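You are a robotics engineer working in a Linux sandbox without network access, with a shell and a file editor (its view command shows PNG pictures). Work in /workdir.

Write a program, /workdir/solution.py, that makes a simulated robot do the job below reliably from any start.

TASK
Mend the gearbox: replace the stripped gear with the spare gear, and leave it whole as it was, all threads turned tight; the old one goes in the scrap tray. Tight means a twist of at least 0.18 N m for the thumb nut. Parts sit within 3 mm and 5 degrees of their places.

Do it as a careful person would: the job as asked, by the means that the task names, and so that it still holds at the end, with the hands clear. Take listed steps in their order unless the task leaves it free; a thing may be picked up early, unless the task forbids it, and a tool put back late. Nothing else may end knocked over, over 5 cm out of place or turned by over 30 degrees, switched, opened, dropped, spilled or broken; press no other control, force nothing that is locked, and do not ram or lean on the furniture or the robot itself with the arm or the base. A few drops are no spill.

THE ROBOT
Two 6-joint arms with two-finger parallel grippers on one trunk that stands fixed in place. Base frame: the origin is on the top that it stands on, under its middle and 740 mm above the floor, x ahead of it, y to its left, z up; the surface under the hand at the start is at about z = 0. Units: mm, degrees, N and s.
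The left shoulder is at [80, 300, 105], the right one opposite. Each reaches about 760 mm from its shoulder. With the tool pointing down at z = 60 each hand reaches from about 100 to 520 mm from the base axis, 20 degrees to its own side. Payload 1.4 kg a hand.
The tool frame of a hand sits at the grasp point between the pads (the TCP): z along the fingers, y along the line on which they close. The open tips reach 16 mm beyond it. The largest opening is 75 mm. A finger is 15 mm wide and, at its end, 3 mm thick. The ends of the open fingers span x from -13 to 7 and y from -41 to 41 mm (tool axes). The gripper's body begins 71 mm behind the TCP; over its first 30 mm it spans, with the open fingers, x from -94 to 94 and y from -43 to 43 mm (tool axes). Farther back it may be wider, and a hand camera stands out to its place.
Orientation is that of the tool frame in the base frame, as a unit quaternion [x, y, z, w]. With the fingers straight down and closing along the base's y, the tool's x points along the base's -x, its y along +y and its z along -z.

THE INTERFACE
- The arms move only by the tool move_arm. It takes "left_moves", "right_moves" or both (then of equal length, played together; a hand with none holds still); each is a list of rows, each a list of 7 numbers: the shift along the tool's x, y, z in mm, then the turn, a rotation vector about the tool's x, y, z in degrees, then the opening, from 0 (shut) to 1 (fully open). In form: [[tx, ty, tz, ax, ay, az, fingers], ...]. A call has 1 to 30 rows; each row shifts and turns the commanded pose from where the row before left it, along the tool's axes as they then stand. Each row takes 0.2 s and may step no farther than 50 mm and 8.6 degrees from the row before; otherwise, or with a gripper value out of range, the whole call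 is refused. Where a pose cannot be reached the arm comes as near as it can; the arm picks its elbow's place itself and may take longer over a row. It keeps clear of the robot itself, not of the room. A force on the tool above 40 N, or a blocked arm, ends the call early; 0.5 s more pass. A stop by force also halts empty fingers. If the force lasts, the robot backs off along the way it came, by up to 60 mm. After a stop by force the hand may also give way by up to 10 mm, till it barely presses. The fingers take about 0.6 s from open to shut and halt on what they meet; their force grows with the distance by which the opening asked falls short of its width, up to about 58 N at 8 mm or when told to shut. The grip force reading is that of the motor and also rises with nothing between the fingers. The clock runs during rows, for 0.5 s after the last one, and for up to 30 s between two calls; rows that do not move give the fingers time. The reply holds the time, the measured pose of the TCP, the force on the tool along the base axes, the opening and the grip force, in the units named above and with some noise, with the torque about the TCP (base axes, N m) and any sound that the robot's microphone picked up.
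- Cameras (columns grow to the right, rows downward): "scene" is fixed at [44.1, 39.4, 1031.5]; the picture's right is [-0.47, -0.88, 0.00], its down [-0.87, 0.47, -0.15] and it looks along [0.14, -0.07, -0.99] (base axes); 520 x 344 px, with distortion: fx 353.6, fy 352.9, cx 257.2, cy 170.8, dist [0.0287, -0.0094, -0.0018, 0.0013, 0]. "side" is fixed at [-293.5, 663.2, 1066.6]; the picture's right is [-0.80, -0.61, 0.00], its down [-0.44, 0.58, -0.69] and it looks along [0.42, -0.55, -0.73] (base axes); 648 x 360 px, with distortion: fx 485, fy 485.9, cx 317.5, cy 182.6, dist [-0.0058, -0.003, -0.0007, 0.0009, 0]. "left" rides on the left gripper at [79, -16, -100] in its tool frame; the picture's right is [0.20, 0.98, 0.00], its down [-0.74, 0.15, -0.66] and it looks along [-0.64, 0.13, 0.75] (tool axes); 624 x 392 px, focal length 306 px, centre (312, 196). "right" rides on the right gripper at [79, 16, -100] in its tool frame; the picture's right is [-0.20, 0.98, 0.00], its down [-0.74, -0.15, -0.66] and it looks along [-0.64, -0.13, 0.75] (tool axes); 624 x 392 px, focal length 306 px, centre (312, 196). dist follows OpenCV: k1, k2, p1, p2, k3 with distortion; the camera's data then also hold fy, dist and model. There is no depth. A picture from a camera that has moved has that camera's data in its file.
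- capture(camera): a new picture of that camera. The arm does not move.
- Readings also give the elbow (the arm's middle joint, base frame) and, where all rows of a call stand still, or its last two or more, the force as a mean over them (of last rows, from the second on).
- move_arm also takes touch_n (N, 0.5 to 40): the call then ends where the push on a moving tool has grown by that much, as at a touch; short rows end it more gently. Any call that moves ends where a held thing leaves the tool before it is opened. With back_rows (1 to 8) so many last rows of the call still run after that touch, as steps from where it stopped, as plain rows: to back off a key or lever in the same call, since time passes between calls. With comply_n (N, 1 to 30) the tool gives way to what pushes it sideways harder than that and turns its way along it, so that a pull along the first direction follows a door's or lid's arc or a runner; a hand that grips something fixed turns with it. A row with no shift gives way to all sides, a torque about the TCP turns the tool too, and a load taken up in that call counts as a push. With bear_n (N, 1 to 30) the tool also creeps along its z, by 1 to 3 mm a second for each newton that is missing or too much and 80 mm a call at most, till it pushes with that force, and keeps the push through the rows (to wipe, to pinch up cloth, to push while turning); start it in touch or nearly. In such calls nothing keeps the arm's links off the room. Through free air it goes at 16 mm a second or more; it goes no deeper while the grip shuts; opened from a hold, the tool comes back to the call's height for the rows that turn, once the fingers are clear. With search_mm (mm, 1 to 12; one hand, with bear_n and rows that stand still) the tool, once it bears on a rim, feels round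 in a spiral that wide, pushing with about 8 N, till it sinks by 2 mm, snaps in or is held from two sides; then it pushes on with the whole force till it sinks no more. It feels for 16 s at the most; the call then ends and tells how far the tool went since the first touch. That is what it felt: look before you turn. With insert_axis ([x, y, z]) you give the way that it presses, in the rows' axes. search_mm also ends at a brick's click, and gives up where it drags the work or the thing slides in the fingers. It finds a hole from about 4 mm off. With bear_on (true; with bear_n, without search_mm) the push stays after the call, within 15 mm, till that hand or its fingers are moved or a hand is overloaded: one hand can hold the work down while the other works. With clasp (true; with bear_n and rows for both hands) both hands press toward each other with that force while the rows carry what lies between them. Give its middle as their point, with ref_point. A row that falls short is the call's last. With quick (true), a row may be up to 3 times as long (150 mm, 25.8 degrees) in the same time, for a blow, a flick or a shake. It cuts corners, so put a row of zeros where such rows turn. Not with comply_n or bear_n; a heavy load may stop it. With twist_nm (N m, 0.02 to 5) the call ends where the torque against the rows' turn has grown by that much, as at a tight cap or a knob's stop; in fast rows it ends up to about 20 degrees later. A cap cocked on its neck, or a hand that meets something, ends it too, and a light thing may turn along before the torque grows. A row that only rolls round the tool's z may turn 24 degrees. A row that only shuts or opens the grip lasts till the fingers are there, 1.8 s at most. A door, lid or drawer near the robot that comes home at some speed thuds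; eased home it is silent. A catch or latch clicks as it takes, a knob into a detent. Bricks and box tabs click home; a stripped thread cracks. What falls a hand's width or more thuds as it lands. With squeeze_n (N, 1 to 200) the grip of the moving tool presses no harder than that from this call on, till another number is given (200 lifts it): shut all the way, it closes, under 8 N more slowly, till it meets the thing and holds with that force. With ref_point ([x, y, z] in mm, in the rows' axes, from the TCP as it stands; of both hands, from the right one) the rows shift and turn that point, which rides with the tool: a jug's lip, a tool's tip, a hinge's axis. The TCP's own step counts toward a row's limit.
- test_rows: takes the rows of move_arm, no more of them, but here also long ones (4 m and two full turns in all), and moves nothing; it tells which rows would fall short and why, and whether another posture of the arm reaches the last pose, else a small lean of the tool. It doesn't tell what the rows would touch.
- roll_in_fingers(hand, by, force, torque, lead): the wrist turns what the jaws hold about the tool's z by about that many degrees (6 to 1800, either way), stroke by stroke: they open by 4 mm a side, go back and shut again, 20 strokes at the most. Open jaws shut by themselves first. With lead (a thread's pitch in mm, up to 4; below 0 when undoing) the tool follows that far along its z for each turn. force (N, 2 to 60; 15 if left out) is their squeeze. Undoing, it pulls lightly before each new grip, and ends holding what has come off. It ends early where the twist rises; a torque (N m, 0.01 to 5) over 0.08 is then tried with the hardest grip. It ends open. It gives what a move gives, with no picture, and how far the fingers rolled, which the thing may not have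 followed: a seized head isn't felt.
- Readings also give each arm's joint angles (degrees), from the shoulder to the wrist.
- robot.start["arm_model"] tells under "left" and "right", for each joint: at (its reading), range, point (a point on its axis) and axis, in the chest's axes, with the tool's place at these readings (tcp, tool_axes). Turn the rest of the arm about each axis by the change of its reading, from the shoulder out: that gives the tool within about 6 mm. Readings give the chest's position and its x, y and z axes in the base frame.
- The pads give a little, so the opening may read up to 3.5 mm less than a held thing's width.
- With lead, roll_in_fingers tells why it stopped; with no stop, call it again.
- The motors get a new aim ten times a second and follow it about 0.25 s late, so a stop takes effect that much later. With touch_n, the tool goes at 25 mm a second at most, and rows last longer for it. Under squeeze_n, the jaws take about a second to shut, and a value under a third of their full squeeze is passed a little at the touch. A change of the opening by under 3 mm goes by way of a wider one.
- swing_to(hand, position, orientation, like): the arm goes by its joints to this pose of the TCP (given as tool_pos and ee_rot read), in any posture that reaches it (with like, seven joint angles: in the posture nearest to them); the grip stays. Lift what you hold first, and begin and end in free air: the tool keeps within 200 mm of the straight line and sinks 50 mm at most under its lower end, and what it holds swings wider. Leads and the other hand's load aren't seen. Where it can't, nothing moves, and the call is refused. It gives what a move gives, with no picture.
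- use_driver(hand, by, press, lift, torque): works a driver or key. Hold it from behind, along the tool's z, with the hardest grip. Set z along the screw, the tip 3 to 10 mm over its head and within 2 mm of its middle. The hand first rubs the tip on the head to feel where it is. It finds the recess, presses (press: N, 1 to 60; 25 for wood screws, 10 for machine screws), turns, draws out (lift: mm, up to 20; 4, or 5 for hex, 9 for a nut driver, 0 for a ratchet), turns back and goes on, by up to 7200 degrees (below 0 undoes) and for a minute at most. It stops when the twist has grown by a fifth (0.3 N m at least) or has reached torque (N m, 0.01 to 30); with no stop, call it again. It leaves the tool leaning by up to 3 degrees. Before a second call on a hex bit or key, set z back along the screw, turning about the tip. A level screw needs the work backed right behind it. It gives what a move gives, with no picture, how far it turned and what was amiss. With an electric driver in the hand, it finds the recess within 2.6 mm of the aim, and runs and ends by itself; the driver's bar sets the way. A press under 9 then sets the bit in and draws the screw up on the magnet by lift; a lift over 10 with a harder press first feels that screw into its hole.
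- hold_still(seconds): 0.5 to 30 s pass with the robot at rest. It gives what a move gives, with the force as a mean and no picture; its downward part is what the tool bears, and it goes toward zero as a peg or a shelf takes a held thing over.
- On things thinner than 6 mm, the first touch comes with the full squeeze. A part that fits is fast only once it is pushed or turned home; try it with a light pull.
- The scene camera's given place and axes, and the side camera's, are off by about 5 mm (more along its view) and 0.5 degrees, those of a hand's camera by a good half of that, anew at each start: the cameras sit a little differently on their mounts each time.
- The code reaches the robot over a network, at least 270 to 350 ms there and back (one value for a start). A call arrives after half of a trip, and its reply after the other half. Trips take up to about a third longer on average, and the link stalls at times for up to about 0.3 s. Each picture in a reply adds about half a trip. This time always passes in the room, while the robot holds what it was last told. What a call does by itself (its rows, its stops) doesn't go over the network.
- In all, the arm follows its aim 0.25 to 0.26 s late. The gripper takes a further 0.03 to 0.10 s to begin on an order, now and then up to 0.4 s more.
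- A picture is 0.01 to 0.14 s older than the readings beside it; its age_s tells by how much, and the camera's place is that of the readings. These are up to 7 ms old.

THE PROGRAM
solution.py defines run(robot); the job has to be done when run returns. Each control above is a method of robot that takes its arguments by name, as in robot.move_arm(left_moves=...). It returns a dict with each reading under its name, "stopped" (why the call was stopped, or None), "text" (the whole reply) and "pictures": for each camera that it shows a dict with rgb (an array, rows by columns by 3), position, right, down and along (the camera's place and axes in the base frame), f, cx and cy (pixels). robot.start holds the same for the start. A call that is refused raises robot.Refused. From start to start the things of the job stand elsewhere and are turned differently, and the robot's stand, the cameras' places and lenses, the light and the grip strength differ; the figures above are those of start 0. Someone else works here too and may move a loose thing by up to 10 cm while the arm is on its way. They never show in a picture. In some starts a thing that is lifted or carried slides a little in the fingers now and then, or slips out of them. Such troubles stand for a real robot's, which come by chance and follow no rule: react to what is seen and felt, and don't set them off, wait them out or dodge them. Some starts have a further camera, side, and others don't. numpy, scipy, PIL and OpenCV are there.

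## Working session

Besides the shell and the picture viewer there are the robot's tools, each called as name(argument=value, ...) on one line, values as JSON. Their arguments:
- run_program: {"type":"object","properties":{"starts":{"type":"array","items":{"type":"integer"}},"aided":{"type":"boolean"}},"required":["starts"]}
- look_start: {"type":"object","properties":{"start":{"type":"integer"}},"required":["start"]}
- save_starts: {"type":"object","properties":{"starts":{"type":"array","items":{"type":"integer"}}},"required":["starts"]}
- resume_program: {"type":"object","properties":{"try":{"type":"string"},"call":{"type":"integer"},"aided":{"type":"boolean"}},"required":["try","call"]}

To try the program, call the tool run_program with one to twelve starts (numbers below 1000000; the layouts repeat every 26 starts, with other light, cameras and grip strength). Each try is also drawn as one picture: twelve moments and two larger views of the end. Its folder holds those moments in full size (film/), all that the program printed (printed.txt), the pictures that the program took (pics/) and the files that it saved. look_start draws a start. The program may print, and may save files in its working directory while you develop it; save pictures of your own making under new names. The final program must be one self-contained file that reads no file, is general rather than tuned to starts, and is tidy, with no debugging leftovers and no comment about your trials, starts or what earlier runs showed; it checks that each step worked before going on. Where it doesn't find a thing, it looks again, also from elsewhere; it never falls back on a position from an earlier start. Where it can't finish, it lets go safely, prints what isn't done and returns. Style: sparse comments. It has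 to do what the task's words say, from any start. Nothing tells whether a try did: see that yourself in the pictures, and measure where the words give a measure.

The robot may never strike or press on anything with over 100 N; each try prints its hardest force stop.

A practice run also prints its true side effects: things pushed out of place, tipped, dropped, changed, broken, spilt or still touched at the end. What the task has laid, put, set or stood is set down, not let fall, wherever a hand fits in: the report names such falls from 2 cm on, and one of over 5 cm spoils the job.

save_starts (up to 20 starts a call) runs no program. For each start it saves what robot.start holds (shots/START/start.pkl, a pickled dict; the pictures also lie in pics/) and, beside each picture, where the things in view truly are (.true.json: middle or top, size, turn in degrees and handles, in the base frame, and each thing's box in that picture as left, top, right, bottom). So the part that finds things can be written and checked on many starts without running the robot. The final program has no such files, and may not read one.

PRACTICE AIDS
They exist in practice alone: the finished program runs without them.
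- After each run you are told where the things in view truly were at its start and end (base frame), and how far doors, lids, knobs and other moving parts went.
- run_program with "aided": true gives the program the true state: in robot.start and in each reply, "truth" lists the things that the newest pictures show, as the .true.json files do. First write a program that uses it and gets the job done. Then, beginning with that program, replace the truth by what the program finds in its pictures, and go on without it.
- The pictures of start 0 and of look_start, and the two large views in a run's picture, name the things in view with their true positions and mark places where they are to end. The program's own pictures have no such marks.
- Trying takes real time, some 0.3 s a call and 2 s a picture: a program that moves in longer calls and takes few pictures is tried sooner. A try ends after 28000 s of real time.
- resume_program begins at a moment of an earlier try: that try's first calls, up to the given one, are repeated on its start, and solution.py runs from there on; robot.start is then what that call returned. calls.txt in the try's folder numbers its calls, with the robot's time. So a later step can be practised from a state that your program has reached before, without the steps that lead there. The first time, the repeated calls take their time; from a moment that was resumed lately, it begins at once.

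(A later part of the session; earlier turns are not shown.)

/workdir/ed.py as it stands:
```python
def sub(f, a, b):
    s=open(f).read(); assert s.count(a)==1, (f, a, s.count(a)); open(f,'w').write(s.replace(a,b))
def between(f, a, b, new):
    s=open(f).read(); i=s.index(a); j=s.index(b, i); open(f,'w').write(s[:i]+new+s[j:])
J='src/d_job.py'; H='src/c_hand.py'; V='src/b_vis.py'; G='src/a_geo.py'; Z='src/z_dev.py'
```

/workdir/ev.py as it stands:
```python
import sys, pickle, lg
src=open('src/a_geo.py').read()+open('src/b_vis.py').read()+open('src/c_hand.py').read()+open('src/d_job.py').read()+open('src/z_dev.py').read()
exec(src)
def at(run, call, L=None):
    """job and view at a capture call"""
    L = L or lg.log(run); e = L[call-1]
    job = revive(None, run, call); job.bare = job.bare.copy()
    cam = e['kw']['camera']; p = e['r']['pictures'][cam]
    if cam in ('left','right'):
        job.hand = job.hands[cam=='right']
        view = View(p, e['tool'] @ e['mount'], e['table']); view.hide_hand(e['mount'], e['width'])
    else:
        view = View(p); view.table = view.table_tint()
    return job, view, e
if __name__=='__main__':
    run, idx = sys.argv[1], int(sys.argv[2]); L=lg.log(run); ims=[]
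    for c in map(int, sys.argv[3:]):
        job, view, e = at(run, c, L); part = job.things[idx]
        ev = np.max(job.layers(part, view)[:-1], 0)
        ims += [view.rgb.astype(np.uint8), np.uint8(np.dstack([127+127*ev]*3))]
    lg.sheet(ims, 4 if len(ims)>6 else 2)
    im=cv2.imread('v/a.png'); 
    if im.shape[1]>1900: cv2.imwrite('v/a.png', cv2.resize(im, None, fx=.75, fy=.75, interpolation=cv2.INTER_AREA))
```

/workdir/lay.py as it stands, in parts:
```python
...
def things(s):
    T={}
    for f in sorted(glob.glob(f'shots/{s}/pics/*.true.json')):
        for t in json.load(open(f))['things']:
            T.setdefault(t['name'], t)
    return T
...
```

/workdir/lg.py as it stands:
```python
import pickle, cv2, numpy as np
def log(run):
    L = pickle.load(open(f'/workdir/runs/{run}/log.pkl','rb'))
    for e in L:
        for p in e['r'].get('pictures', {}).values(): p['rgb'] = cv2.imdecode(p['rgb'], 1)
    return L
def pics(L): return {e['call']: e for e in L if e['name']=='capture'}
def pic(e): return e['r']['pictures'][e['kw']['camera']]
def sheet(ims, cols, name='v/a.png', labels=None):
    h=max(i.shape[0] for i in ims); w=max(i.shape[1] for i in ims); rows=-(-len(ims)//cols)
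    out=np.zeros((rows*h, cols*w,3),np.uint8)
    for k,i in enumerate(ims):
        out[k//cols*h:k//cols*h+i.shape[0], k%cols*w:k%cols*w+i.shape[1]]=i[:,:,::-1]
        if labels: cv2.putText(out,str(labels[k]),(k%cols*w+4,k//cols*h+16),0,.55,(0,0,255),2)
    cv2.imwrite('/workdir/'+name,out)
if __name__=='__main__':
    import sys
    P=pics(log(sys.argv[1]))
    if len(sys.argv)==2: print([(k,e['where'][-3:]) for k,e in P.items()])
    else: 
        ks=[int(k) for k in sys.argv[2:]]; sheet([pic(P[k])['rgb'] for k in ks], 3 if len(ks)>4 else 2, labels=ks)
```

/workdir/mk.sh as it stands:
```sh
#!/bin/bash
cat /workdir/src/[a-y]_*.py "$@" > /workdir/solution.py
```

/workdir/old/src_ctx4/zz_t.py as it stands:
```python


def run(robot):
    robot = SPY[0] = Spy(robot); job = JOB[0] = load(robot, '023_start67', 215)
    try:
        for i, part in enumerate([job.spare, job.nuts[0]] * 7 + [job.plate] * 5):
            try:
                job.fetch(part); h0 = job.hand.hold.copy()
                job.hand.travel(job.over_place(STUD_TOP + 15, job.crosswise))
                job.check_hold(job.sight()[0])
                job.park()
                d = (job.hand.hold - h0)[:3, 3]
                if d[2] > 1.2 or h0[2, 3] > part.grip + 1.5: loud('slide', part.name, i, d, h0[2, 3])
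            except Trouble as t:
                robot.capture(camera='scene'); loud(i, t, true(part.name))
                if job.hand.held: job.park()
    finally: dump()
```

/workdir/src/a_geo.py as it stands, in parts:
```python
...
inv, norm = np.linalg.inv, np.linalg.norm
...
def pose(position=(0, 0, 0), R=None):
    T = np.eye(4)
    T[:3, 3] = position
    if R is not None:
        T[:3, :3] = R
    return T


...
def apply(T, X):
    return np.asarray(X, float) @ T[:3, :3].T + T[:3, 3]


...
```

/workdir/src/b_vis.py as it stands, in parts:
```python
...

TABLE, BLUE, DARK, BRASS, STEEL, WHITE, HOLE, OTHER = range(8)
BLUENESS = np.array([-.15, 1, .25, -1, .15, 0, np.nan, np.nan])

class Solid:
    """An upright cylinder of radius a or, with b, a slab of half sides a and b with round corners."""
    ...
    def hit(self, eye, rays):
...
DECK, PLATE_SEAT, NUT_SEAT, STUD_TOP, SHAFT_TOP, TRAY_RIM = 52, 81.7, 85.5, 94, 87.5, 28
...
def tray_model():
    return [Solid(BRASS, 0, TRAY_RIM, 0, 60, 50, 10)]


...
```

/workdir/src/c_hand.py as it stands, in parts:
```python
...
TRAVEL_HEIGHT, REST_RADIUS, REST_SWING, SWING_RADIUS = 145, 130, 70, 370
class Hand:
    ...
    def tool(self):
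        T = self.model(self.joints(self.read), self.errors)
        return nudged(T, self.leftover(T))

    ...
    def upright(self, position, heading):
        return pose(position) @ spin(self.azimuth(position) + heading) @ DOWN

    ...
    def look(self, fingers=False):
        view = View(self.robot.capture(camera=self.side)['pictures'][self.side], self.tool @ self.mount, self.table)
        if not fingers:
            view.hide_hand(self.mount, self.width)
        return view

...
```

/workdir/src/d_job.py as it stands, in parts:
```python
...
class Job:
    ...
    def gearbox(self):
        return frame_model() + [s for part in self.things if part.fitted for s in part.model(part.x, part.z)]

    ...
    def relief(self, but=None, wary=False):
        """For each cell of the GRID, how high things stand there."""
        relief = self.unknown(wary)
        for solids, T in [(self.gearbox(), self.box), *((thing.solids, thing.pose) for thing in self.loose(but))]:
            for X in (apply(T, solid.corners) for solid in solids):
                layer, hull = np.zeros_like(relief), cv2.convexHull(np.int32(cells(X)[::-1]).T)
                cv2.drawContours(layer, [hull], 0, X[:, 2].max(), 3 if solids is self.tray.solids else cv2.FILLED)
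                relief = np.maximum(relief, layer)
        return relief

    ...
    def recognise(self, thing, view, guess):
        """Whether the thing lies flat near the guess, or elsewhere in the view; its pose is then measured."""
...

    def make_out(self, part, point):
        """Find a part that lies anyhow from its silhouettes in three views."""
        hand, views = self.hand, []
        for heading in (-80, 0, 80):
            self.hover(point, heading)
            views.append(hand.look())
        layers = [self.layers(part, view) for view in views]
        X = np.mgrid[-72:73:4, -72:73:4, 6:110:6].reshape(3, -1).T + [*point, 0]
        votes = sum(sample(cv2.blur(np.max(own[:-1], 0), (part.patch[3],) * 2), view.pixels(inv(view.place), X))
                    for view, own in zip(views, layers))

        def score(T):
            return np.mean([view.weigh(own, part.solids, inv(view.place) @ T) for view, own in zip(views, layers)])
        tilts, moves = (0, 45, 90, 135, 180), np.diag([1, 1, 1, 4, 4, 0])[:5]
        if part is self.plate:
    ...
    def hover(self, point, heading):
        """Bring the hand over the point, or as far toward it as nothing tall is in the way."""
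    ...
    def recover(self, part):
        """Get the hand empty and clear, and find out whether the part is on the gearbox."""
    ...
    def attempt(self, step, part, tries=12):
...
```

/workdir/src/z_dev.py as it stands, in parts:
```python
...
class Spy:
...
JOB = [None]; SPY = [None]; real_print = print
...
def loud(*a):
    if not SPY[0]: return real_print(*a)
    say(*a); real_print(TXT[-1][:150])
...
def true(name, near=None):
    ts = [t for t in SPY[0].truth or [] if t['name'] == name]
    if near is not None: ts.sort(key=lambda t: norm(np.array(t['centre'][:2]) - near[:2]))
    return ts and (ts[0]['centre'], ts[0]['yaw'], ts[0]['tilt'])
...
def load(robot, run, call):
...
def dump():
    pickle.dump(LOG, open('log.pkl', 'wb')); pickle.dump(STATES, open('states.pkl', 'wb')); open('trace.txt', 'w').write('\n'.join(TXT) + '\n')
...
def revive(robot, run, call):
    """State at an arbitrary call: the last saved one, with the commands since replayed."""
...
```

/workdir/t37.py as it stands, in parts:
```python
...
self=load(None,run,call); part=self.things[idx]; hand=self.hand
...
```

View /workdir/v/b.png

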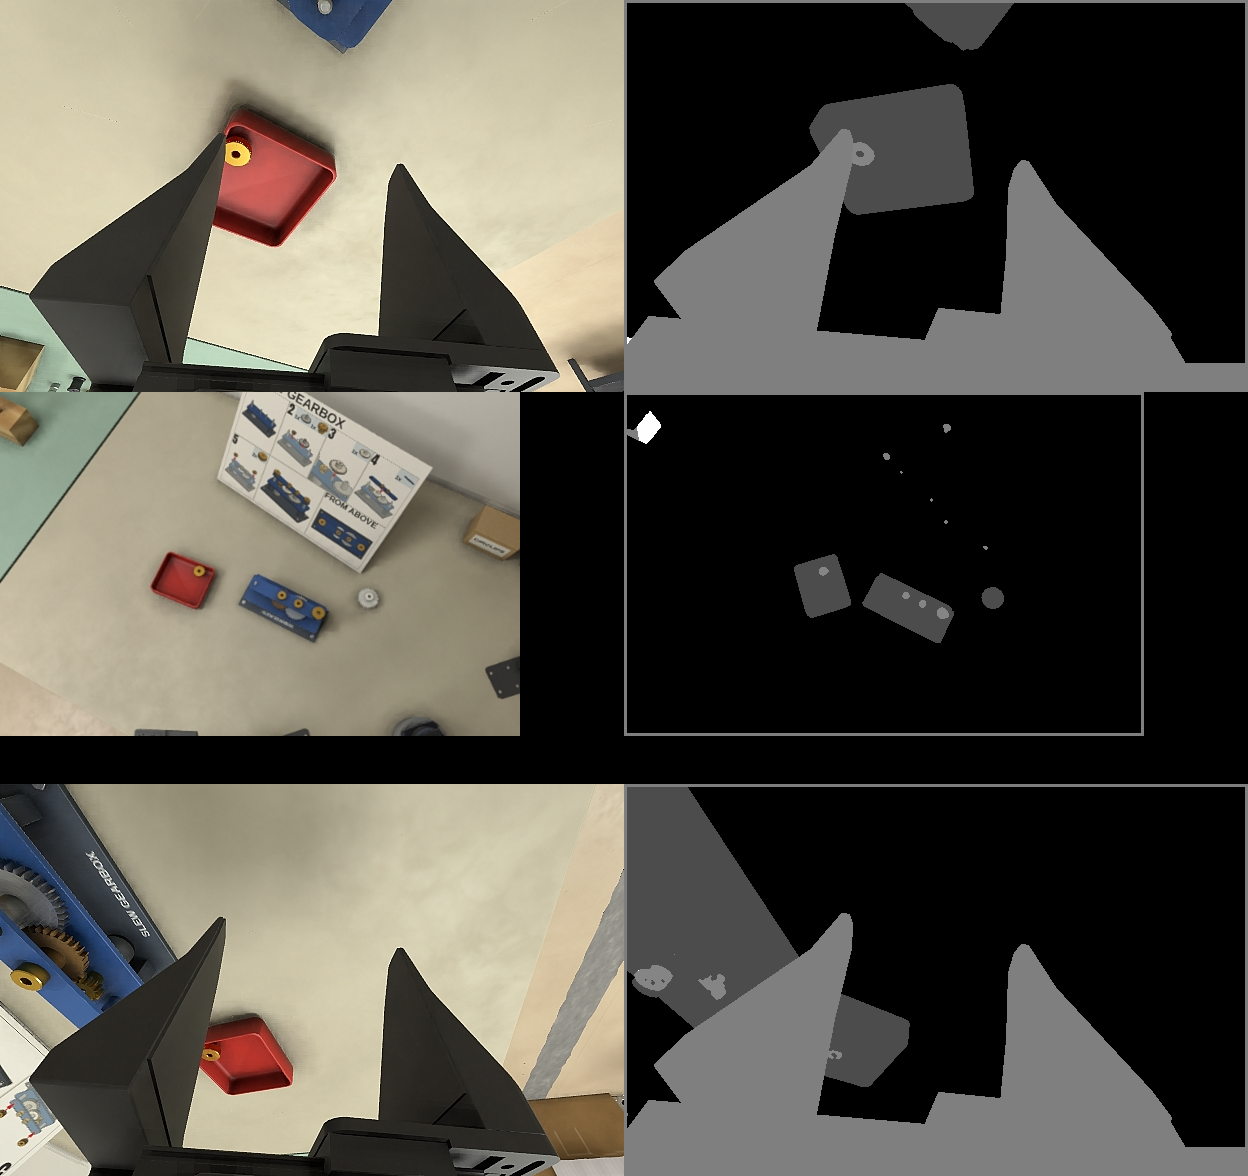

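View /workdir/v/a.png

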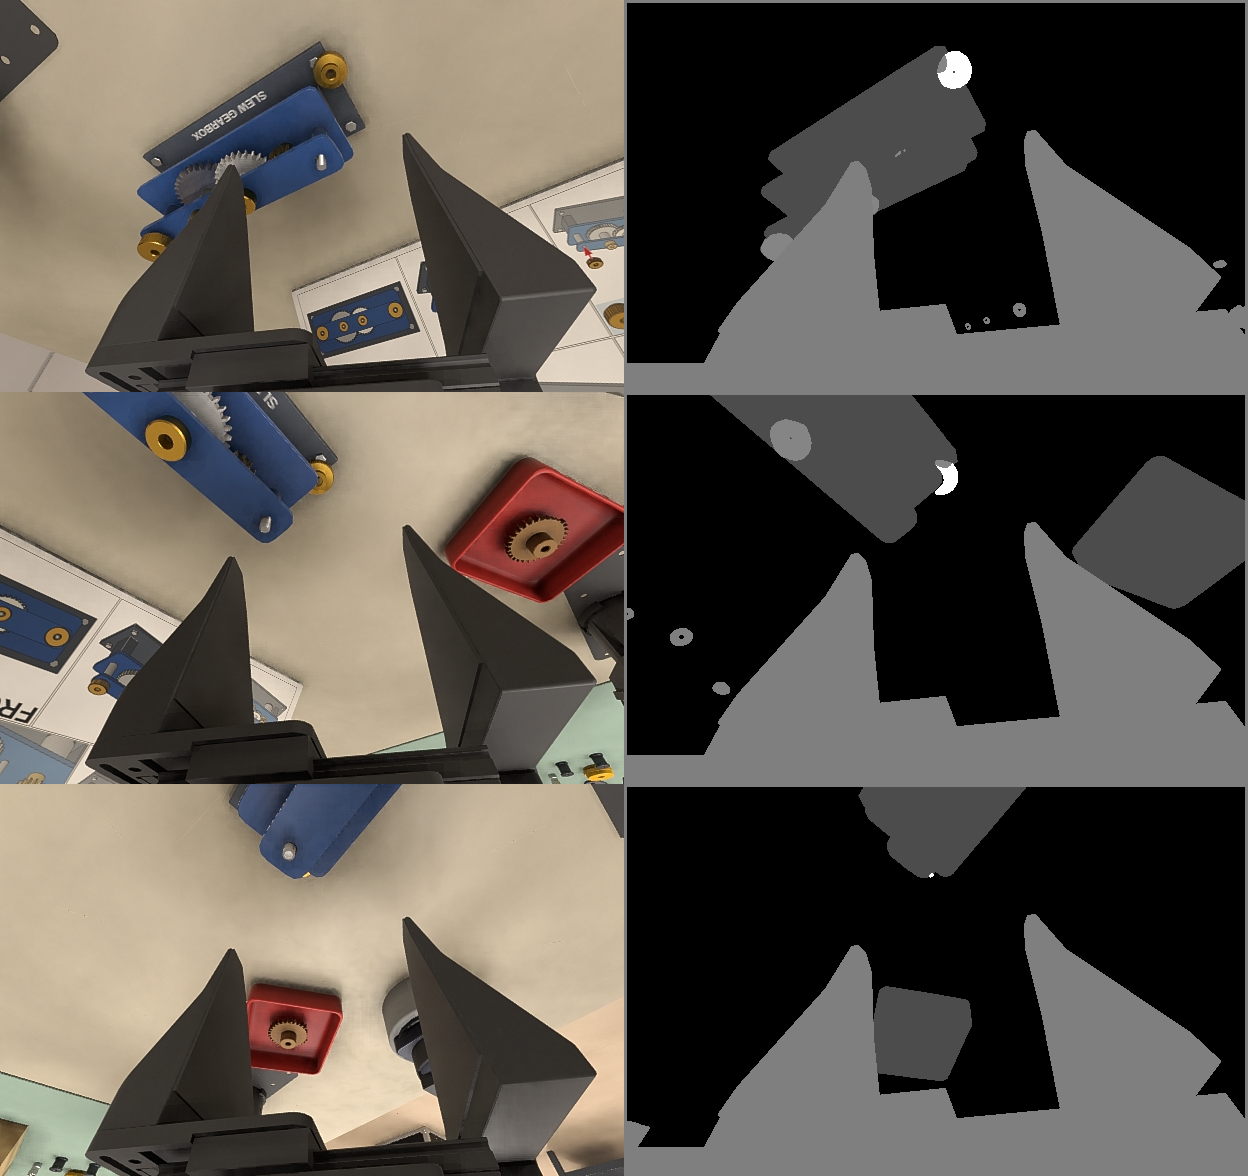

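```bash
cd /workdir; python - <<'E'
from ed import *
sub(V, """TABLE, BLUE, DARK, BRASS, STEEL, WHITE, HOLE, OTHER = range(8)
BLUENESS = np.array([-.15, 1, .25, -1, .15, 0, np.nan, np.nan])""", """TABLE, BLUE, DARK, BRASS, RED, WHITE, HOLE, OTHER = range(8)
BLUENESS = np.array([-.15, 1, .25, -1, -1, 0, np.nan, np.nan])""")
sub(V, "return [Solid(BRASS, 0, TRAY_RIM, 0, 60, 50, 10)]", "return [Solid(RED, 0, TRAY_RIM, 0, 60, 50, 10)]")
sub(J, """    def make_out(self, part, point):
        \"\"\"Find a part that lies anyhow from its silhouettes in three views.\"\"\"
        hand, views = self.hand, []
        for heading in (-80, 0, 80):
            self.hover(point, heading)
            views.append(hand.look())
""", """    def lookouts(self, point):
        \"\"\"Three headings, far apart, at which the gearbox does not hide this point.\"\"\"
        def hidden(heading):
            camera = self.hand.upright(np.r_[point, TRAVEL_HEIGHT], heading) @ self.hand.mount
            eye, target = apply(inv(self.box), [camera[:3, 3], [*point, 12]])
            return any(solid.hit(eye, (target - eye)[None])[0] < .95 for solid in self.gearbox())
        headings = range(-100, 101, 10)
        clear = [heading for heading in headings if not hidden(heading)]
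        clear = clear if len(clear) > 5 else headings
        return [clear[int(share * len(clear))] for share in (.1, .5, .9)]

    def make_out(self, part, point):
        \"\"\"Find a part that lies anyhow from its silhouettes in three views.\"\"\"
        hand, views = self.hand, []
        for heading in self.lookouts(point):
            self.hover(point, heading)
            views.append(hand.look())
            self.recognise(self.tray, views[-1], self.tray.pose)
""")
E
grep -n STEEL src/*.py *.py | head; cat src/zz_t.py; head -3 runs/037_start21/calls.txt; grep -n "survey" runs/037_start21/trace.txt; grep -o "scrap tray middle[^;]*" runs/037_start21/*.txt | head
```

```text
solution.py:161:TABLE, BLUE, DARK, BRASS, STEEL, WHITE, HOLE, OTHER = range(8)
vis.py:17:TABLE, BLUE, DARK, BRASS, STEEL, WHITE, BROWN, HOLE, HAND, OTHER = range(10)


def run(robot):
    robot = SPY[0] = Spy(robot); job = JOB[0] = revive(robot, '027_start9', 503)
    job.hand.held = None; job.plate.pose = None
    try:
        job.attempt(job.remove, job.plate); loud('end', true('bearing plate'))
    except Trouble as t: loud(t)
    finally: dump()
1 3.6 s move_arm
2 7.6 s move_arm
3 10.8 s move_arm
7:[18 47s] survey [355.21 165.98] -135.4 [316.98 -19.49] [462. 334.] [ 1.08 -0.57  1.33 -0.35  1.4  -0.56 11.35  1.45  3.44 -0.45  0.45 -0.04 -0.    0.14 -0.03]
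```

```bash
cd /workdir; cat > src/zz_t.py <<'E'


CASES = [('037_start21', 108, 0), ('037_start30', 722, 0)]
def run(robot):
    def miss(case):
        e = pickle.load(open(f'/workdir/runs/{case[0]}/log.pkl', 'rb'))[case[1] - 1]
        return abs(e['r'].get('clock', 0) - robot.start['clock'])
    name, call, index = min(CASES, key=miss)
    robot = SPY[0] = Spy(robot); job = JOB[0] = revive(robot, name, call); part = job.things[index]
    for h in job.hands: h.reply = robot.start if h.side + '_tool_pos' in robot.start else h.reply; h.command = h.read
    job.hand.held = None; part.fitted = False; part.upset = True; part.pose = pose([*job.hand.tool[:2, 3], 0])
    try:
        job.recover(part); job.attempt(job.remove, part, 4); loud('end', true(part.name, part.pose[:3, 3]))
    except Trouble as t: loud(t)
    finally: dump()
E
./mk.sh src/z_dev.py src/zz_t.py; sed -n 104,110p runs/037_start21/calls.txt; sed -n 719,724p runs/037_start30/calls.txt
```

```text
104 215.6 s move_arm
105 216.4 s test_rows
106 218.9 s move_arm
107 221.7 s hold_still
108 222.0 s capture
109 223.4 s move_arm
110 224.8 s move_arm
719 1302.2 s capture
720 1308.2 s move_arm
721 1311.0 s hold_still
722 1311.4 s capture
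723 1313.0 s move_arm
724 1314.5 s move_arm
```

resume_program(try="037_start21", call=107, aided=true)

```text
start 21: the program ran to its end; ended at 411 s after 74 calls; force stops 0; side effects: none; picture: runs/039_start21/film.png
truly, at the start (base frame, mm): motor pinion middle [380.0, 196.0, 61.0], turned -135.0 degrees; output gear middle [329.0, 146.0, 66.0], turned -135.0 degrees; spare gear middle [311.0, -20.0, 14.0], turned 19.0 degrees; bearing plate middle [349.0, 165.0, 87.0], turned -135.0 degrees; thumb nut middle [400.0, 216.0, 92.0], turned -135.0 degrees; thumb nut middle [298.0, 114.0, 92.0], turned -135.0 degrees; stripped gear middle [356.0, 172.0, 66.0], turned -135.0 degrees; scrap top [477.0, 365.0, 4.0], turned 50.0 degrees; scrap tray middle [477.0, 365.0, 14.0], turned 50.0 degrees; box of circlips middle [362.0, -345.0, 37.0], turned -137.0 degrees; box of motor brushes middle [273.0, -446.0, 37.0], turned -132.0 degrees; gearbox leaflet middle [600.0, 17.0, 133.0], turned -144.0 degrees
truly, at the end (base frame, mm): motor pinion middle [380.0, 196.0, 61.0], turned -135.0 degrees; output gear middle [329.0, 146.0, 66.0], turned -135.0 degrees; spare gear middle [311.0, -20.0, 14.0], turned 19.0 degrees; bearing plate middle [349.0, 165.0, 87.0], turned -135.0 degrees; thumb nut middle [488.0, 324.0, 11.0], turned 128.0 degrees; thumb nut middle [298.0, 114.0, 92.0], turned -135.0 degrees; stripped gear middle [356.0, 172.0, 66.0], turned -135.0 degrees; scrap top [478.0, 364.0, 4.0], turned 50.0 degrees; scrap tray middle [478.0, 364.0, 14.0], turned 50.0 degrees; box of motor brushes middle [273.0, -446.0, 37.0], turned -132.0 degrees; box of circlips middle [362.0, -345.0, 37.0], turned -137.0 degrees; gearbox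 leaflet middle [600.0, 17.0, 133.0], turned -144.0 degrees
[15 254s] the thumb nut lies where the fingers do not get at it; trying again
[34 305s] the thumb nut lies where the fingers do not get at it; trying again
[54 356s] the thumb nut lies where the fingers do not get at it; trying again
[74 408s] the thumb nut lies where the fingers do not get at it; giving up
[74 408s] the thumb nut could not be handled
```

```bash
cd /workdir; cut -c1-190 runs/039_start21/trace.txt | head -30; cat t36.py; cat t37.py
```

```text
[0 222s] == recover thumb nut
[4 230s] sight 0.93 230 [ 0.65  0.   -0.42 -0.24  0.32 -0.26]
[4 230s] measure thumb nut False 0.00 0 [-0.   -0.   -0.05  0.   -0.    0.  ] [406.45 216.57  85.5 ] tilt 0.0 ([488.0, 324.0, 11.0], 128.0, 0)
[6 233s] sight 0.93 167 [-0.11 -0.98 -0.03  0.09 -0.16  0.22]
[6 233s] measure thumb nut False 0.06 4 [-0.06 -0.01  1.    0.01 -0.07  0.  ] [406.45 216.57  85.5 ] tilt 0.0 ([488.0, 324.0, 11.0], 128.0, 0)
[6 233s] == remove thumb nut
[6 233s] == find thumb nut
[8 238s] measure thumb nut False 0.00 0 None [435.8  265.46   0.  ] tilt 0.0 ([488.0, 324.0, 11.0], 128.0, 0)
[10 244s] measure scrap tray True 1.00 88 [-0.04  8.75  0.76  0.01 -0.02  0.31] [486.12 364.42   0.76] tilt 0.0 ([478.0, 364.0, 14.0], 50.0, 0)
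[12 249s] measure scrap tray True 0.91 111 [ 0.65 -0.28  0.34 -0.02 -0.01 -0.14] [486.76 364.72   1.1 ] tilt 0.0 ([478.0, 364.0, 14.0], 50.0, 0)
[14 254s] measure scrap tray True 0.78 117 [ 0.22  2.84 -4.05 -0.02 -0.01 -0.1 ] [484.74 366.73  -2.95] tilt 0.0 ([478.0, 364.0, 14.0], 50.0, 0)
[14 254s] make_out thumb nut True [494.42 328.52] [497.85 324.58  11.38] 169 ([488.0, 324.0, 11.0], 128.0, 0)
[15 254s] measure thumb nut False 0.00 0 None [496.03 324.14  20.75] tilt 168.7 ([488.0, 324.0, 11.0], 128.0, 0)
[15 254s] == rescue thumb nut
[15 254s] the thumb nut lies where the fingers do not get at it; trying again
[15 254s] == recover thumb nut
[19 271s] sight 0.93 223 [ 0.81  1.52  0.5   0.01  0.3  -0.31]
[19 271s] measure thumb nut False 0.06 4 [-0.02  0.11  2.59 -0.11 -0.01 -0.  ] [406.45 216.57  85.5 ] tilt 0.0 ([488.0, 324.0, 11.0], 128.0, 0)
[21 274s] sight 0.91 161 [ 0.04 -1.56  0.1   0.09 -0.2   0.25]
[21 274s] measure thumb nut False 0.06 4 [-0.05 -0.01  0.91  0.01 -0.06  0.  ] [406.45 216.57  85.5 ] tilt 0.0 ([488.0, 324.0, 11.0], 128.0, 0)
[25 283s] == remove thumb nut
[25 283s] == find thumb nut
[27 290s] measure thumb nut False 0.00 0 None [496.03 324.14  20.75] tilt 168.7 ([488.0, 324.0, 11.0], 128.0, 0)
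[29 295s] measure scrap tray True 1.00 84 [-1.67 -4.05  3.43  0.01 -0.02 -0.08] [486.73 362.83   0.48] tilt 0.0 ([478.0, 364.0, 14.0], 50.0, 0)
[31 300s] measure scrap tray True 0.94 110 [ 2.12  1.38  0.13  0.01 -0.    0.17] [487.06 365.33   0.61] tilt 0.0 ([478.0, 364.0, 14.0], 50.0, 0)
[33 305s] measure scrap tray True 0.72 107 [-0.49  2.2  -3.15 -0.02  0.04  0.03] [485.06 366.39  -2.54] tilt 0.0 ([478.0, 364.0, 14.0], 50.0, 0)
[33 305s] make_out thumb nut True [500.48 323.62] [496.51 323.83  13.91] 171 ([488.0, 324.0, 11.0], 128.0, 0)
[34 305s] measure thumb nut False 0.00 0 None [495.04 323.92  23.34] tilt 171.1 ([488.0, 324.0, 11.0], 128.0, 0)
[34 305s] == rescue thumb nut
[34 305s] the thumb nut lies where the fingers do not get at it; trying again
from ev import *
import time
run,call,idx=sys.argv[1],int(sys.argv[2]),int(sys.argv[3])
job=load(None,run,call); part=job.things[idx]; h=job.hand; h.reaches=lambda T: True
real_print(apply(inv(job.box),apply(part.pose,part.middle)), slant(part.pose))
t=time.time(); g=job.any_grasp(part)
if g: real_print('grasp', f'w {g[2]:.0f} lean {slant(part.pose @ g[0] @ DOWN):.0f} cam {(part.pose @ g[0])[2, 0]:.1f} heading {h.heading(part.pose @ g[0]):.0f}', apply(inv(g[1]), PAD), job.laying(part,g[1],g[2])[0])
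real_print(time.time()-t); t=time.time()
try:
    r,sp=job.any_shove(part); real_print('shove',sp,apply(inv(job.box), r[0][:3, 3]), apply(inv(job.box), r[-1][:3, 3]), round(slant(r[0] @ DOWN)), h.heading(r[0]))
except Trouble as e: real_print(e)
real_print(time.time()-t)
from ev import *
import collections
run,call,idx=sys.argv[1],int(sys.argv[2]),int(sys.argv[3])
self=load(None,run,call); part=self.things[idx]; hand=self.hand
if len(sys.argv)>4: part.pose=raised(part.pose,float(sys.argv[4]))
room=self.room(part,wary=False); why=collections.Counter(); options=[]
grasps = [grasp for solid in part.solids for grasp in solid.grasps()]
for (jaws, width), roll, skew, lift in product(grasps, range(0, 360, 10), (0, -20, 20), (0, 3, 6)):
    square, wide = raised(part.pose @ jaws @ pose(R=rot([0, roll, 0])), lift), hand_points(width + 15)
    T = square @ pose(R=rot([skew, 0, 0])) @ pose(-PAD)
    if slant(T @ DOWN) > 55: continue
    if not self.off_table(T, wide, 1): why[width,'table']+=1; continue
    tool, hold = inv(part.pose) @ T, pose(PAD) @ inv(square) @ part.pose
    fingers = np.vstack([apply(tool, wide), apply(inv(hold), hand_points(width + 5))])
    fingers = fingers[norm(fingers - jaws[:3, 3], axis=1) < 50]
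    pads = [apply(tool, [PAD + [0, k * (width / 2 - 1.5), z] for z in range(-10, 5, 2)]) for k in (1, -1)]
    if not all(map(part.contains, pads)): why[width,'pads']+=1; continue
    if part.contains(fingers): why[width,'fingers']+=1; continue
    if not self.fits(room, T, wide): why[width,'room']+=1; continue
    if not all(hand.attains(raised(T, height)) for height in (0, 60)): why[width,'reach']+=1; continue
    tilt=self.laying(part, hold, width)[0]
    cost = max(10, tilt) + lift ** 2 + abs(skew) + slant(T @ DOWN) / 8 - width / 2+250 * self.crowding(room, T, wide) ** 3 + 50 * max(0, -T[2, 0])
    options.append((round(cost),width,round(tilt),lift,skew,round(slant(T@DOWN)),round(self.crowding(room,T,wide),2),round(hand.heading(T))))
real_print(sorted(why.items()))
for w in {o[1] for o in options}: real_print(sorted(o for o in options if o[1]==w)[:4])
```

```bash
cd /workdir; python t37.py 039_start21 15 0; python t37.py 039_start21 34 0; python - <<'E'
from ev import *
job=load(None,'039_start21',15); p=job.nuts[0]
real_print(apply(inv(job.tray.pose), apply(p.pose,p.middle)), job.tray.pose[:3,3])
E
python lg.py 039_start21 10 12 14 15
```

```text
[((14, 'fingers'), 1108), ((14, 'pads'), 473), ((14, 'room'), 81), ((14, 'table'), 636), ((25.1, 'pads'), 266), ((25.1, 'room'), 1048), ((25.1, 'table'), 3282)]
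[((14, 'fingers'), 1155), ((14, 'pads'), 425), ((14, 'room'), 120), ((14, 'table'), 604), ((25.1, 'pads'), 349), ((25.1, 'room'), 1691), ((25.1, 'table'), 2568)]
[-23.52 -37.36  14.32] [484.74 366.73  -2.95]
```

View /workdir/v/a.png

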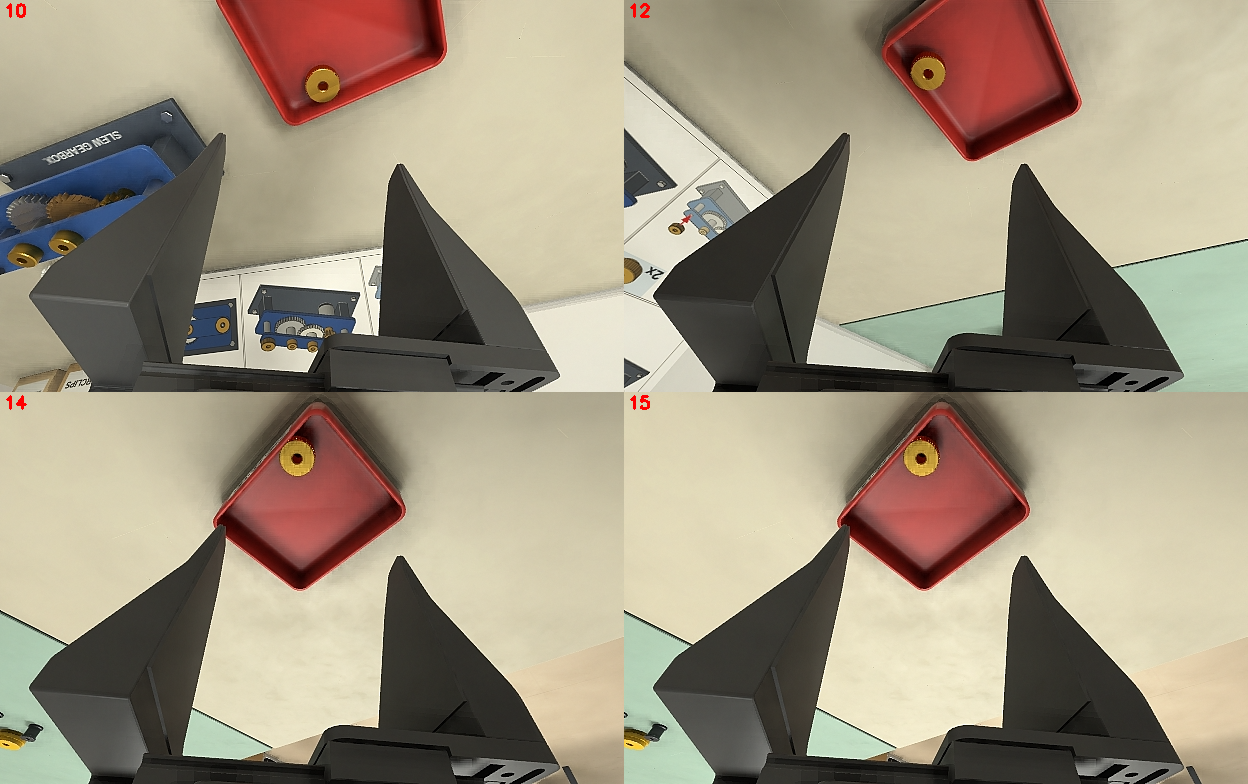

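```bash
cd /workdir; python - <<'E'
from ed import *
sub(J, "3 if solids is self.tray.solids else cv2.FILLED", "1 if solids is self.tray.solids else cv2.FILLED")
sub(J, """            views.append(hand.look())
            self.recognise(self.tray, views[-1], self.tray.pose)
""", """            views.append(hand.look())
        self.recognise(self.tray, views[1], self.tray.pose)
""")
E
python t37.py 039_start21 15 0; python t37.py 039_start21 34 0; ./mk.sh src/z_dev.py src/zz_t.py
```

```text
[((14, 'fingers'), 1108), ((14, 'pads'), 473), ((14, 'reach'), 4), ((14, 'room'), 76), ((14, 'table'), 636), ((25.1, 'pads'), 266), ((25.1, 'reach'), 73), ((25.1, 'room'), 962), ((25.1, 'table'), 3282)]
[(220, 25.1, 132, 0, 0, 7, np.float32(0.74), 45), (223, 25.1, 129, 3, 0, 7, np.float32(0.73), 45), (228, 25.1, 132, 3, 0, 7, np.float32(0.73), 45), (248, 25.1, 129, 6, 0, 7, np.float32(0.72), 45)]
[(313, 14, 129, 6, 0, 19, np.float32(0.82), -44)]
[((14, 'fingers'), 1155), ((14, 'pads'), 425), ((14, 'reach'), 8), ((14, 'room'), 104), ((14, 'table'), 604), ((25.1, 'pads'), 349), ((25.1, 'reach'), 86), ((25.1, 'room'), 1576), ((25.1, 'table'), 2568)]
[(234, 25.1, 112, 0, 0, 37, np.float32(0.74), -47), (241, 25.1, 112, 3, 0, 37, np.float32(0.73), -47), (245, 25.1, 112, 3, 0, 37, np.float32(0.74), -47), (266, 25.1, 112, 6, 0, 37, np.float32(0.73), -47)]
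[(212, 14, 129, 6, 0, 18, np.float32(0.53), -47), (264, 14, 129, 6, 0, 18, np.float32(0.71), -32), (290, 14, 119, 6, 0, 19, np.float32(0.82), -77), (294, 14, 129, 6, 0, 7, np.float32(0.82), -47)]
```

resume_program(try="037_start21", call=107, aided=true)

```text
start 21: the program ran to its end; ended at 395 s after 81 calls; force stops 0; side effects: none; picture: runs/040_start21/film.png
truly, at the start (base frame, mm): motor pinion middle [380.0, 196.0, 61.0], turned -135.0 degrees; output gear middle [329.0, 146.0, 66.0], turned -135.0 degrees; spare gear middle [311.0, -20.0, 14.0], turned 19.0 degrees; bearing plate middle [349.0, 165.0, 87.0], turned -135.0 degrees; thumb nut middle [400.0, 216.0, 92.0], turned -135.0 degrees; thumb nut middle [298.0, 114.0, 92.0], turned -135.0 degrees; stripped gear middle [356.0, 172.0, 66.0], turned -135.0 degrees; scrap top [477.0, 365.0, 4.0], turned 50.0 degrees; scrap tray middle [477.0, 365.0, 14.0], turned 50.0 degrees; box of circlips middle [362.0, -345.0, 37.0], turned -137.0 degrees; box of motor brushes middle [273.0, -446.0, 37.0], turned -132.0 degrees; gearbox leaflet middle [600.0, 17.0, 133.0], turned -144.0 degrees
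truly, at the end (base frame, mm): motor pinion middle [380.0, 196.0, 61.0], turned -135.0 degrees; output gear middle [329.0, 146.0, 66.0], turned -135.0 degrees; spare gear middle [311.0, -20.0, 14.0], turned 19.0 degrees; bearing plate middle [349.0, 165.0, 87.0], turned -135.0 degrees; thumb nut middle [488.0, 324.0, 11.0], turned 128.0 degrees; thumb nut middle [298.0, 114.0, 92.0], turned -135.0 degrees; stripped gear middle [356.0, 172.0, 66.0], turned -135.0 degrees; scrap top [478.0, 364.0, 4.0], turned 50.0 degrees; scrap tray middle [478.0, 364.0, 14.0], turned 50.0 degrees; box of motor brushes middle [273.0, -446.0, 37.0], turned -132.0 degrees; box of circlips middle [362.0, -345.0, 37.0], turned -137.0 degrees; gearbox leaflet middle [600.0, 17.0, 133.0], turned -144.0 degrees
[20 267s] the thumb nut is no longer where it was seen; trying again
[41 310s] the thumb nut is no longer where it was seen; trying again
[61 353s] the thumb nut is no longer where it was seen; trying again
[81 395s] the thumb nut is no longer where it was seen; giving up
[81 395s] the thumb nut could not be handled
```

resume_program(try="037_start30", call=721, aided=true)

```text
start 30: the program ran to its end; ended at 1545 s after 104 calls; force stops 3, the hardest at 42 N; side effects: sd cover is still touched; picture: runs/041_start30/film.png
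truly, at the start (base frame, mm): output gear middle [230.0, -164.0, 66.0], turned -90.0 degrees; spare gear middle [311.0, -361.0, 14.0], turned -127.0 degrees; bearing plate middle [230.0, -137.0, 87.0], turned -90.0 degrees; thumb nut middle [230.0, -65.0, 92.0], turned -90.0 degrees; thumb nut middle [230.0, -209.0, 92.0], turned -90.0 degrees; stripped gear middle [230.0, -126.0, 66.0], turned -90.0 degrees; scrap top [103.0, 126.0, 4.0], turned -63.0 degrees; box of circlips middle [600.0, -488.0, 37.0], turned -92.0 degrees; gearbox leaflet middle [537.0, -24.0, 133.0], turned -86.0 degrees; scrap tray middle [103.0, 126.0, 14.0], turned -63.0 degrees; box of motor brushes middle [608.0, -623.0, 37.0], turned -87.0 degrees; cross screwdriver middle [340.0, 699.0, 101.0], turned -90.0 degrees
truly, at the end (base frame, mm): output gear middle [230.0, -164.0, 66.0], turned -90.0 degrees; spare gear middle [230.0, -126.0, 66.0], turned 116.0 degrees; bearing plate middle [230.0, -137.0, 87.0], turned -90.0 degrees; thumb nut middle [209.0, -43.0, 13.0], turned 0.0 degrees; thumb nut middle [230.0, -209.0, 91.0], turned -129.0 degrees; stripped gear middle [102.0, 122.0, 18.0], turned -8.0 degrees; scrap top [101.0, 124.0, 4.0], turned -64.0 degrees; scrap tray middle [101.0, 124.0, 14.0], turned -64.0 degrees; gearbox leaflet middle [537.0, -24.0, 133.0], turned -86.0 degrees
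truly, parts that move: way bar (green end pushed in: it drives in; red: o slides from -5 (shut) to 5 (open) mm: 5 at the start, 5 to 5 on the way, 5 at the end; electric cross screwdriver shaft turns from 0 (shut) to 360 (open) degrees: -0 at the start, -0 to -0 on the way, -0 at the end
[30 1382s] no grip on the thumb nut; trying again
[42 1413s]   !! ['stopped in row 4 (left hand): the force on the tool passed its limit at 40 N (the readings are from after the stop); the commanded p
[52 1429s] no grip on the thumb nut; trying again
[65 1460s]   !! ['stopped in row 7 (left hand): the force on the tool passed its limit at 42 N (the readings are from after the stop); the commanded p
[74 1479s]   !! ["left hand out of reach, approached as far as the arm can: row 1 (row 1: the arm can't take that pose from this posture; short by 0.0
[74 1479s] the left arm does not get to [213. -58.  97.]; trying again
[95 1530s]   !! ['stopped in row 5 (left hand): the force on the tool passed its limit at 42 N (the readings are from after the stop); the commanded p
[104 1545s] no grip on the thumb nut; giving up
[104 1545s] the thumb nut could not be handled
```

```bash
cd /workdir; cut -c1-220 runs/041_start30/trace.txt | head -60; echo; sed -n 7,22p runs/040_start21/trace.txt | cut -c1-220
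```

```text
[0 1311s] == recover thumb nut
[4 1320s] sight 0.00 0 [0. 0. 0. 0. 0. 0.]
[6 1323s] sight 0.00 0 [0. 0. 0. 0. 0. 0.]
[6 1323s] == remove thumb nut
[6 1323s] == find thumb nut
[8 1330s] measure thumb nut False 0.00 0 None [111.95 420.64   0.  ] tilt 0.0 ([209.0, -43.0, 13.0], 0.0, 180)
[17 1355s] measure thumb nut True 0.80 56 [-9.41 11.07  1.77  0.   -0.01 -0.  ] [216.41 -53.07   1.77] tilt 0.0 ([209.0, -43.0, 13.0], 0.0, 180)
[17 1355s] inverted thumb nut ([209.0, -43.0, 13.0], 0.0, 180)
[17 1355s] == rescue thumb nut
[18 1355s] any_grasp w 25 lean 30 cam 0.5 heading -113 [0.   0.   9.55] [ 85.76  26.99 107.42  43.31 118.52 -93.03]
[22 1370s] settle 21.53 [-0.01 -0.19  0.06 -0.02 -0.02 -0.02]
[23 1370s] track True [209.42 -47.9   10.4 ] ([209.0, -43.0, 13.0], 0.0, 180)
[25 1374s] settle 23.97 [-0.01 -0.19  0.06 -0.02 -0.02 -0.02]
[26 1374s] track True [209.36 -48.59  10.46] ([209.0, -43.0, 13.0], 0.0, 180)
[28 1379s] settle 27.47 [-0.01 -0.19  0.06 -0.02 -0.02 -0.02]
[30 1382s] no grip on the thumb nut; trying again
[30 1382s] == recover thumb nut
[35 1394s] sight 0.00 0 [0. 0. 0. 0. 0. 0.]
[37 1398s] sight 0.00 0 [0. 0. 0. 0. 0. 0.]
[37 1398s] == remove thumb nut
[37 1398s] == find thumb nut
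[39 1403s] measure thumb nut True 0.79 56 [ 0.54  0.73  0.59  0.    0.   -0.  ] [217.27 -54.46   0.59] tilt 0.0 ([209.0, -43.0, 13.0], 0.0, 180)
[39 1403s] inverted thumb nut ([209.0, -43.0, 13.0], 0.0, 180)
[39 1403s] == rescue thumb nut
[40 1403s] any_grasp w 25 lean 30 cam 0.5 heading 126 [-0.   -0.    9.55] [ 49.03  19.45 119.31  29.64  60.84 113.51]
[42 1413s]   !! ['stopped in row 4 (left hand): the force on the tool passed its limit at 40 N (the readings are from after the stop); the commanded pose is now the measured one']
[44 1417s] settle 21.87 [-0.01 -0.19  0.06 -0.02 -0.02 -0.02]
[45 1417s] track True [208.64 -43.28  11.02] ([209.0, -43.0, 13.0], 0.0, 180)
[47 1422s] settle 27.74 [-0.01 -0.19  0.06 -0.02 -0.02 -0.02]
[48 1422s] track True [207.92 -44.06  11.08] ([209.0, -43.0, 13.0], 0.0, 180)
[50 1426s] settle 30.55 [-0.01 -0.19  0.06 -0.02 -0.02 -0.02]
[52 1429s] no grip on the thumb nut; trying again
[52 1429s] == recover thumb nut
[57 1441s] sight 0.00 0 [0. 0. 0. 0. 0. 0.]
[59 1444s] sight 0.00 0 [0. 0. 0. 0. 0. 0.]
[59 1444s] == remove thumb nut
[59 1444s] == find thumb nut
[61 1450s] measure thumb nut True 0.79 55 [ 0.88  0.04  1.24  0.    0.   -0.  ] [216.85 -53.91   1.24] tilt 0.0 ([209.0, -43.0, 13.0], 0.0, 180)
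[61 1450s] inverted thumb nut ([209.0, -43.0, 13.0], 0.0, 180)
[61 1450s] == rescue thumb nut
[62 1450s] any_grasp w 25 lean 20 cam 0.3 heading 66 [0.   0.   9.55] [54.4  44.65 73.73 72.72 72.45 54.43]
[65 1460s]   !! ['stopped in row 7 (left hand): the force on the tool passed its limit at 42 N (the readings are from after the stop); the commanded pose is now the measured one']
[66 1461s] settle 34.86 [-0.01 -0.19  0.06 -0.02 -0.02 -0.02]
[67 1461s] track True [211.83 -44.69  10.28] ([209.0, -43.0, 13.0], 0.0, 180)
[69 1466s] settle 35.20 [-0.01 -0.19  0.06 -0.02 -0.02 -0.02]
[70 1466s] track True [212.45 -45.19  10.33] ([209.0, -43.0, 13.0], 0.0, 180)
[72 1472s] settle 39.85 [-0.01 -0.19  0.06 -0.02 -0.02 -0.02]
[74 1479s]   !! ["left hand out of reach, approached as far as the arm can: row 1 (row 1: the arm can't take that pose from this posture; short by 0.0 mm and 4.0 degrees)"]
[74 1479s] the left arm does not get to [213. -58.  97.]; trying again
[74 1479s] == recover thumb nut
[78 1487s] sight 0.00 0 [0. 0. 0. 0. 0. 0.]
[80 1490s] sight 0.00 0 [0. 0. 0. 0. 0. 0.]
[86 1504s] == remove thumb nut
[86 1504s] == find thumb nut
[91 1519s] measure thumb nut True 0.77 51 [-7.68  1.78  1.37 -0.   -0.   -0.  ] [216.62 -51.89   2.15] tilt 0.0 ([209.0, -43.0, 13.0], 0.0, 180)
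[91 1519s] inverted thumb nut ([209.0, -43.0, 13.0], 0.0, 180)
[91 1519s] == rescue thumb nut
[92 1519s] any_grasp w 25 lean 20 cam 0.3 heading -69 [0.   0.   9.55] [ 79.15  44.27  74.21  72.87 104.82 -52.48]
[95 1530s]   !! ['stopped in row 5 (left hand): the force on the tool passed its limit at 42 N (the readings are from after the stop); the commanded pose is now the measured one']
[96 1531s] settle 36.45 [-0.01 -0.19  0.06 -0.02 -0.02 -0.02]

[6 233s] == find thumb nut
[8 238s] measure thumb nut False 0.00 0 None [435.8  265.46   0.  ] tilt 0.0 ([488.0, 324.0, 11.0], 128.0, 0)
[14 254s] measure scrap tray True 0.90 110 [-2.98  1.62  0.75  0.04 -0.03  0.11] [486.65 366.08   0.75] tilt 0.1 ([478.0, 364.0, 14.0], 50.0, 0)
[14 254s] make_out thumb nut True [495.15 328.32] [496.17 325.4   14.01] 8 ([488.0, 324.0, 11.0], 128.0, 0)
[15 254s] measure thumb nut False 0.00 0 None [495.5  326.55   4.56] tilt 8.0 ([488.0, 324.0, 11.0], 128.0, 0)
[15 254s] == rescue thumb nut
[16 254s] any_grasp w 25 lean 42 cam -0.7 heading -49 [ 0.42  0.   16.07] [-13.25  20.88 108.48  22.84  54.89 -49.08]
[19 267s] settle 0.49 [ 0.03 -0.07 -0.04  0.07 -0.05  0.12]
[20 267s] track False [497.2  320.21  25.79] ([488.0, 324.0, 11.0], 128.0, 0)
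[20 267s] the thumb nut is no longer where it was seen; trying again
[20 267s] == recover thumb nut
[24 274s] sight 0.93 239 [ 0.82  1.38 -0.23 -0.11  0.27 -0.18]
[24 274s] measure thumb nut False 0.06 4 [-0.06  0.09  2.5  -0.07 -0.05 -0.  ] [406.45 216.57  85.5 ] tilt 0.0 ([488.0, 324.0, 11.0], 128.0, 0)
[26 278s] sight 0.93 161 [ 0.26 -1.77  0.26  0.1  -0.16  0.22]
[26 278s] measure thumb nut False 0.06 4 [-0.06 -0.01  1.03  0.01 -0.07  0.  ] [406.45 216.57  85.5 ] tilt 0.0 ([488.0, 324.0, 11.0], 128.0, 0)
[26 278s] == remove thumb nut
```

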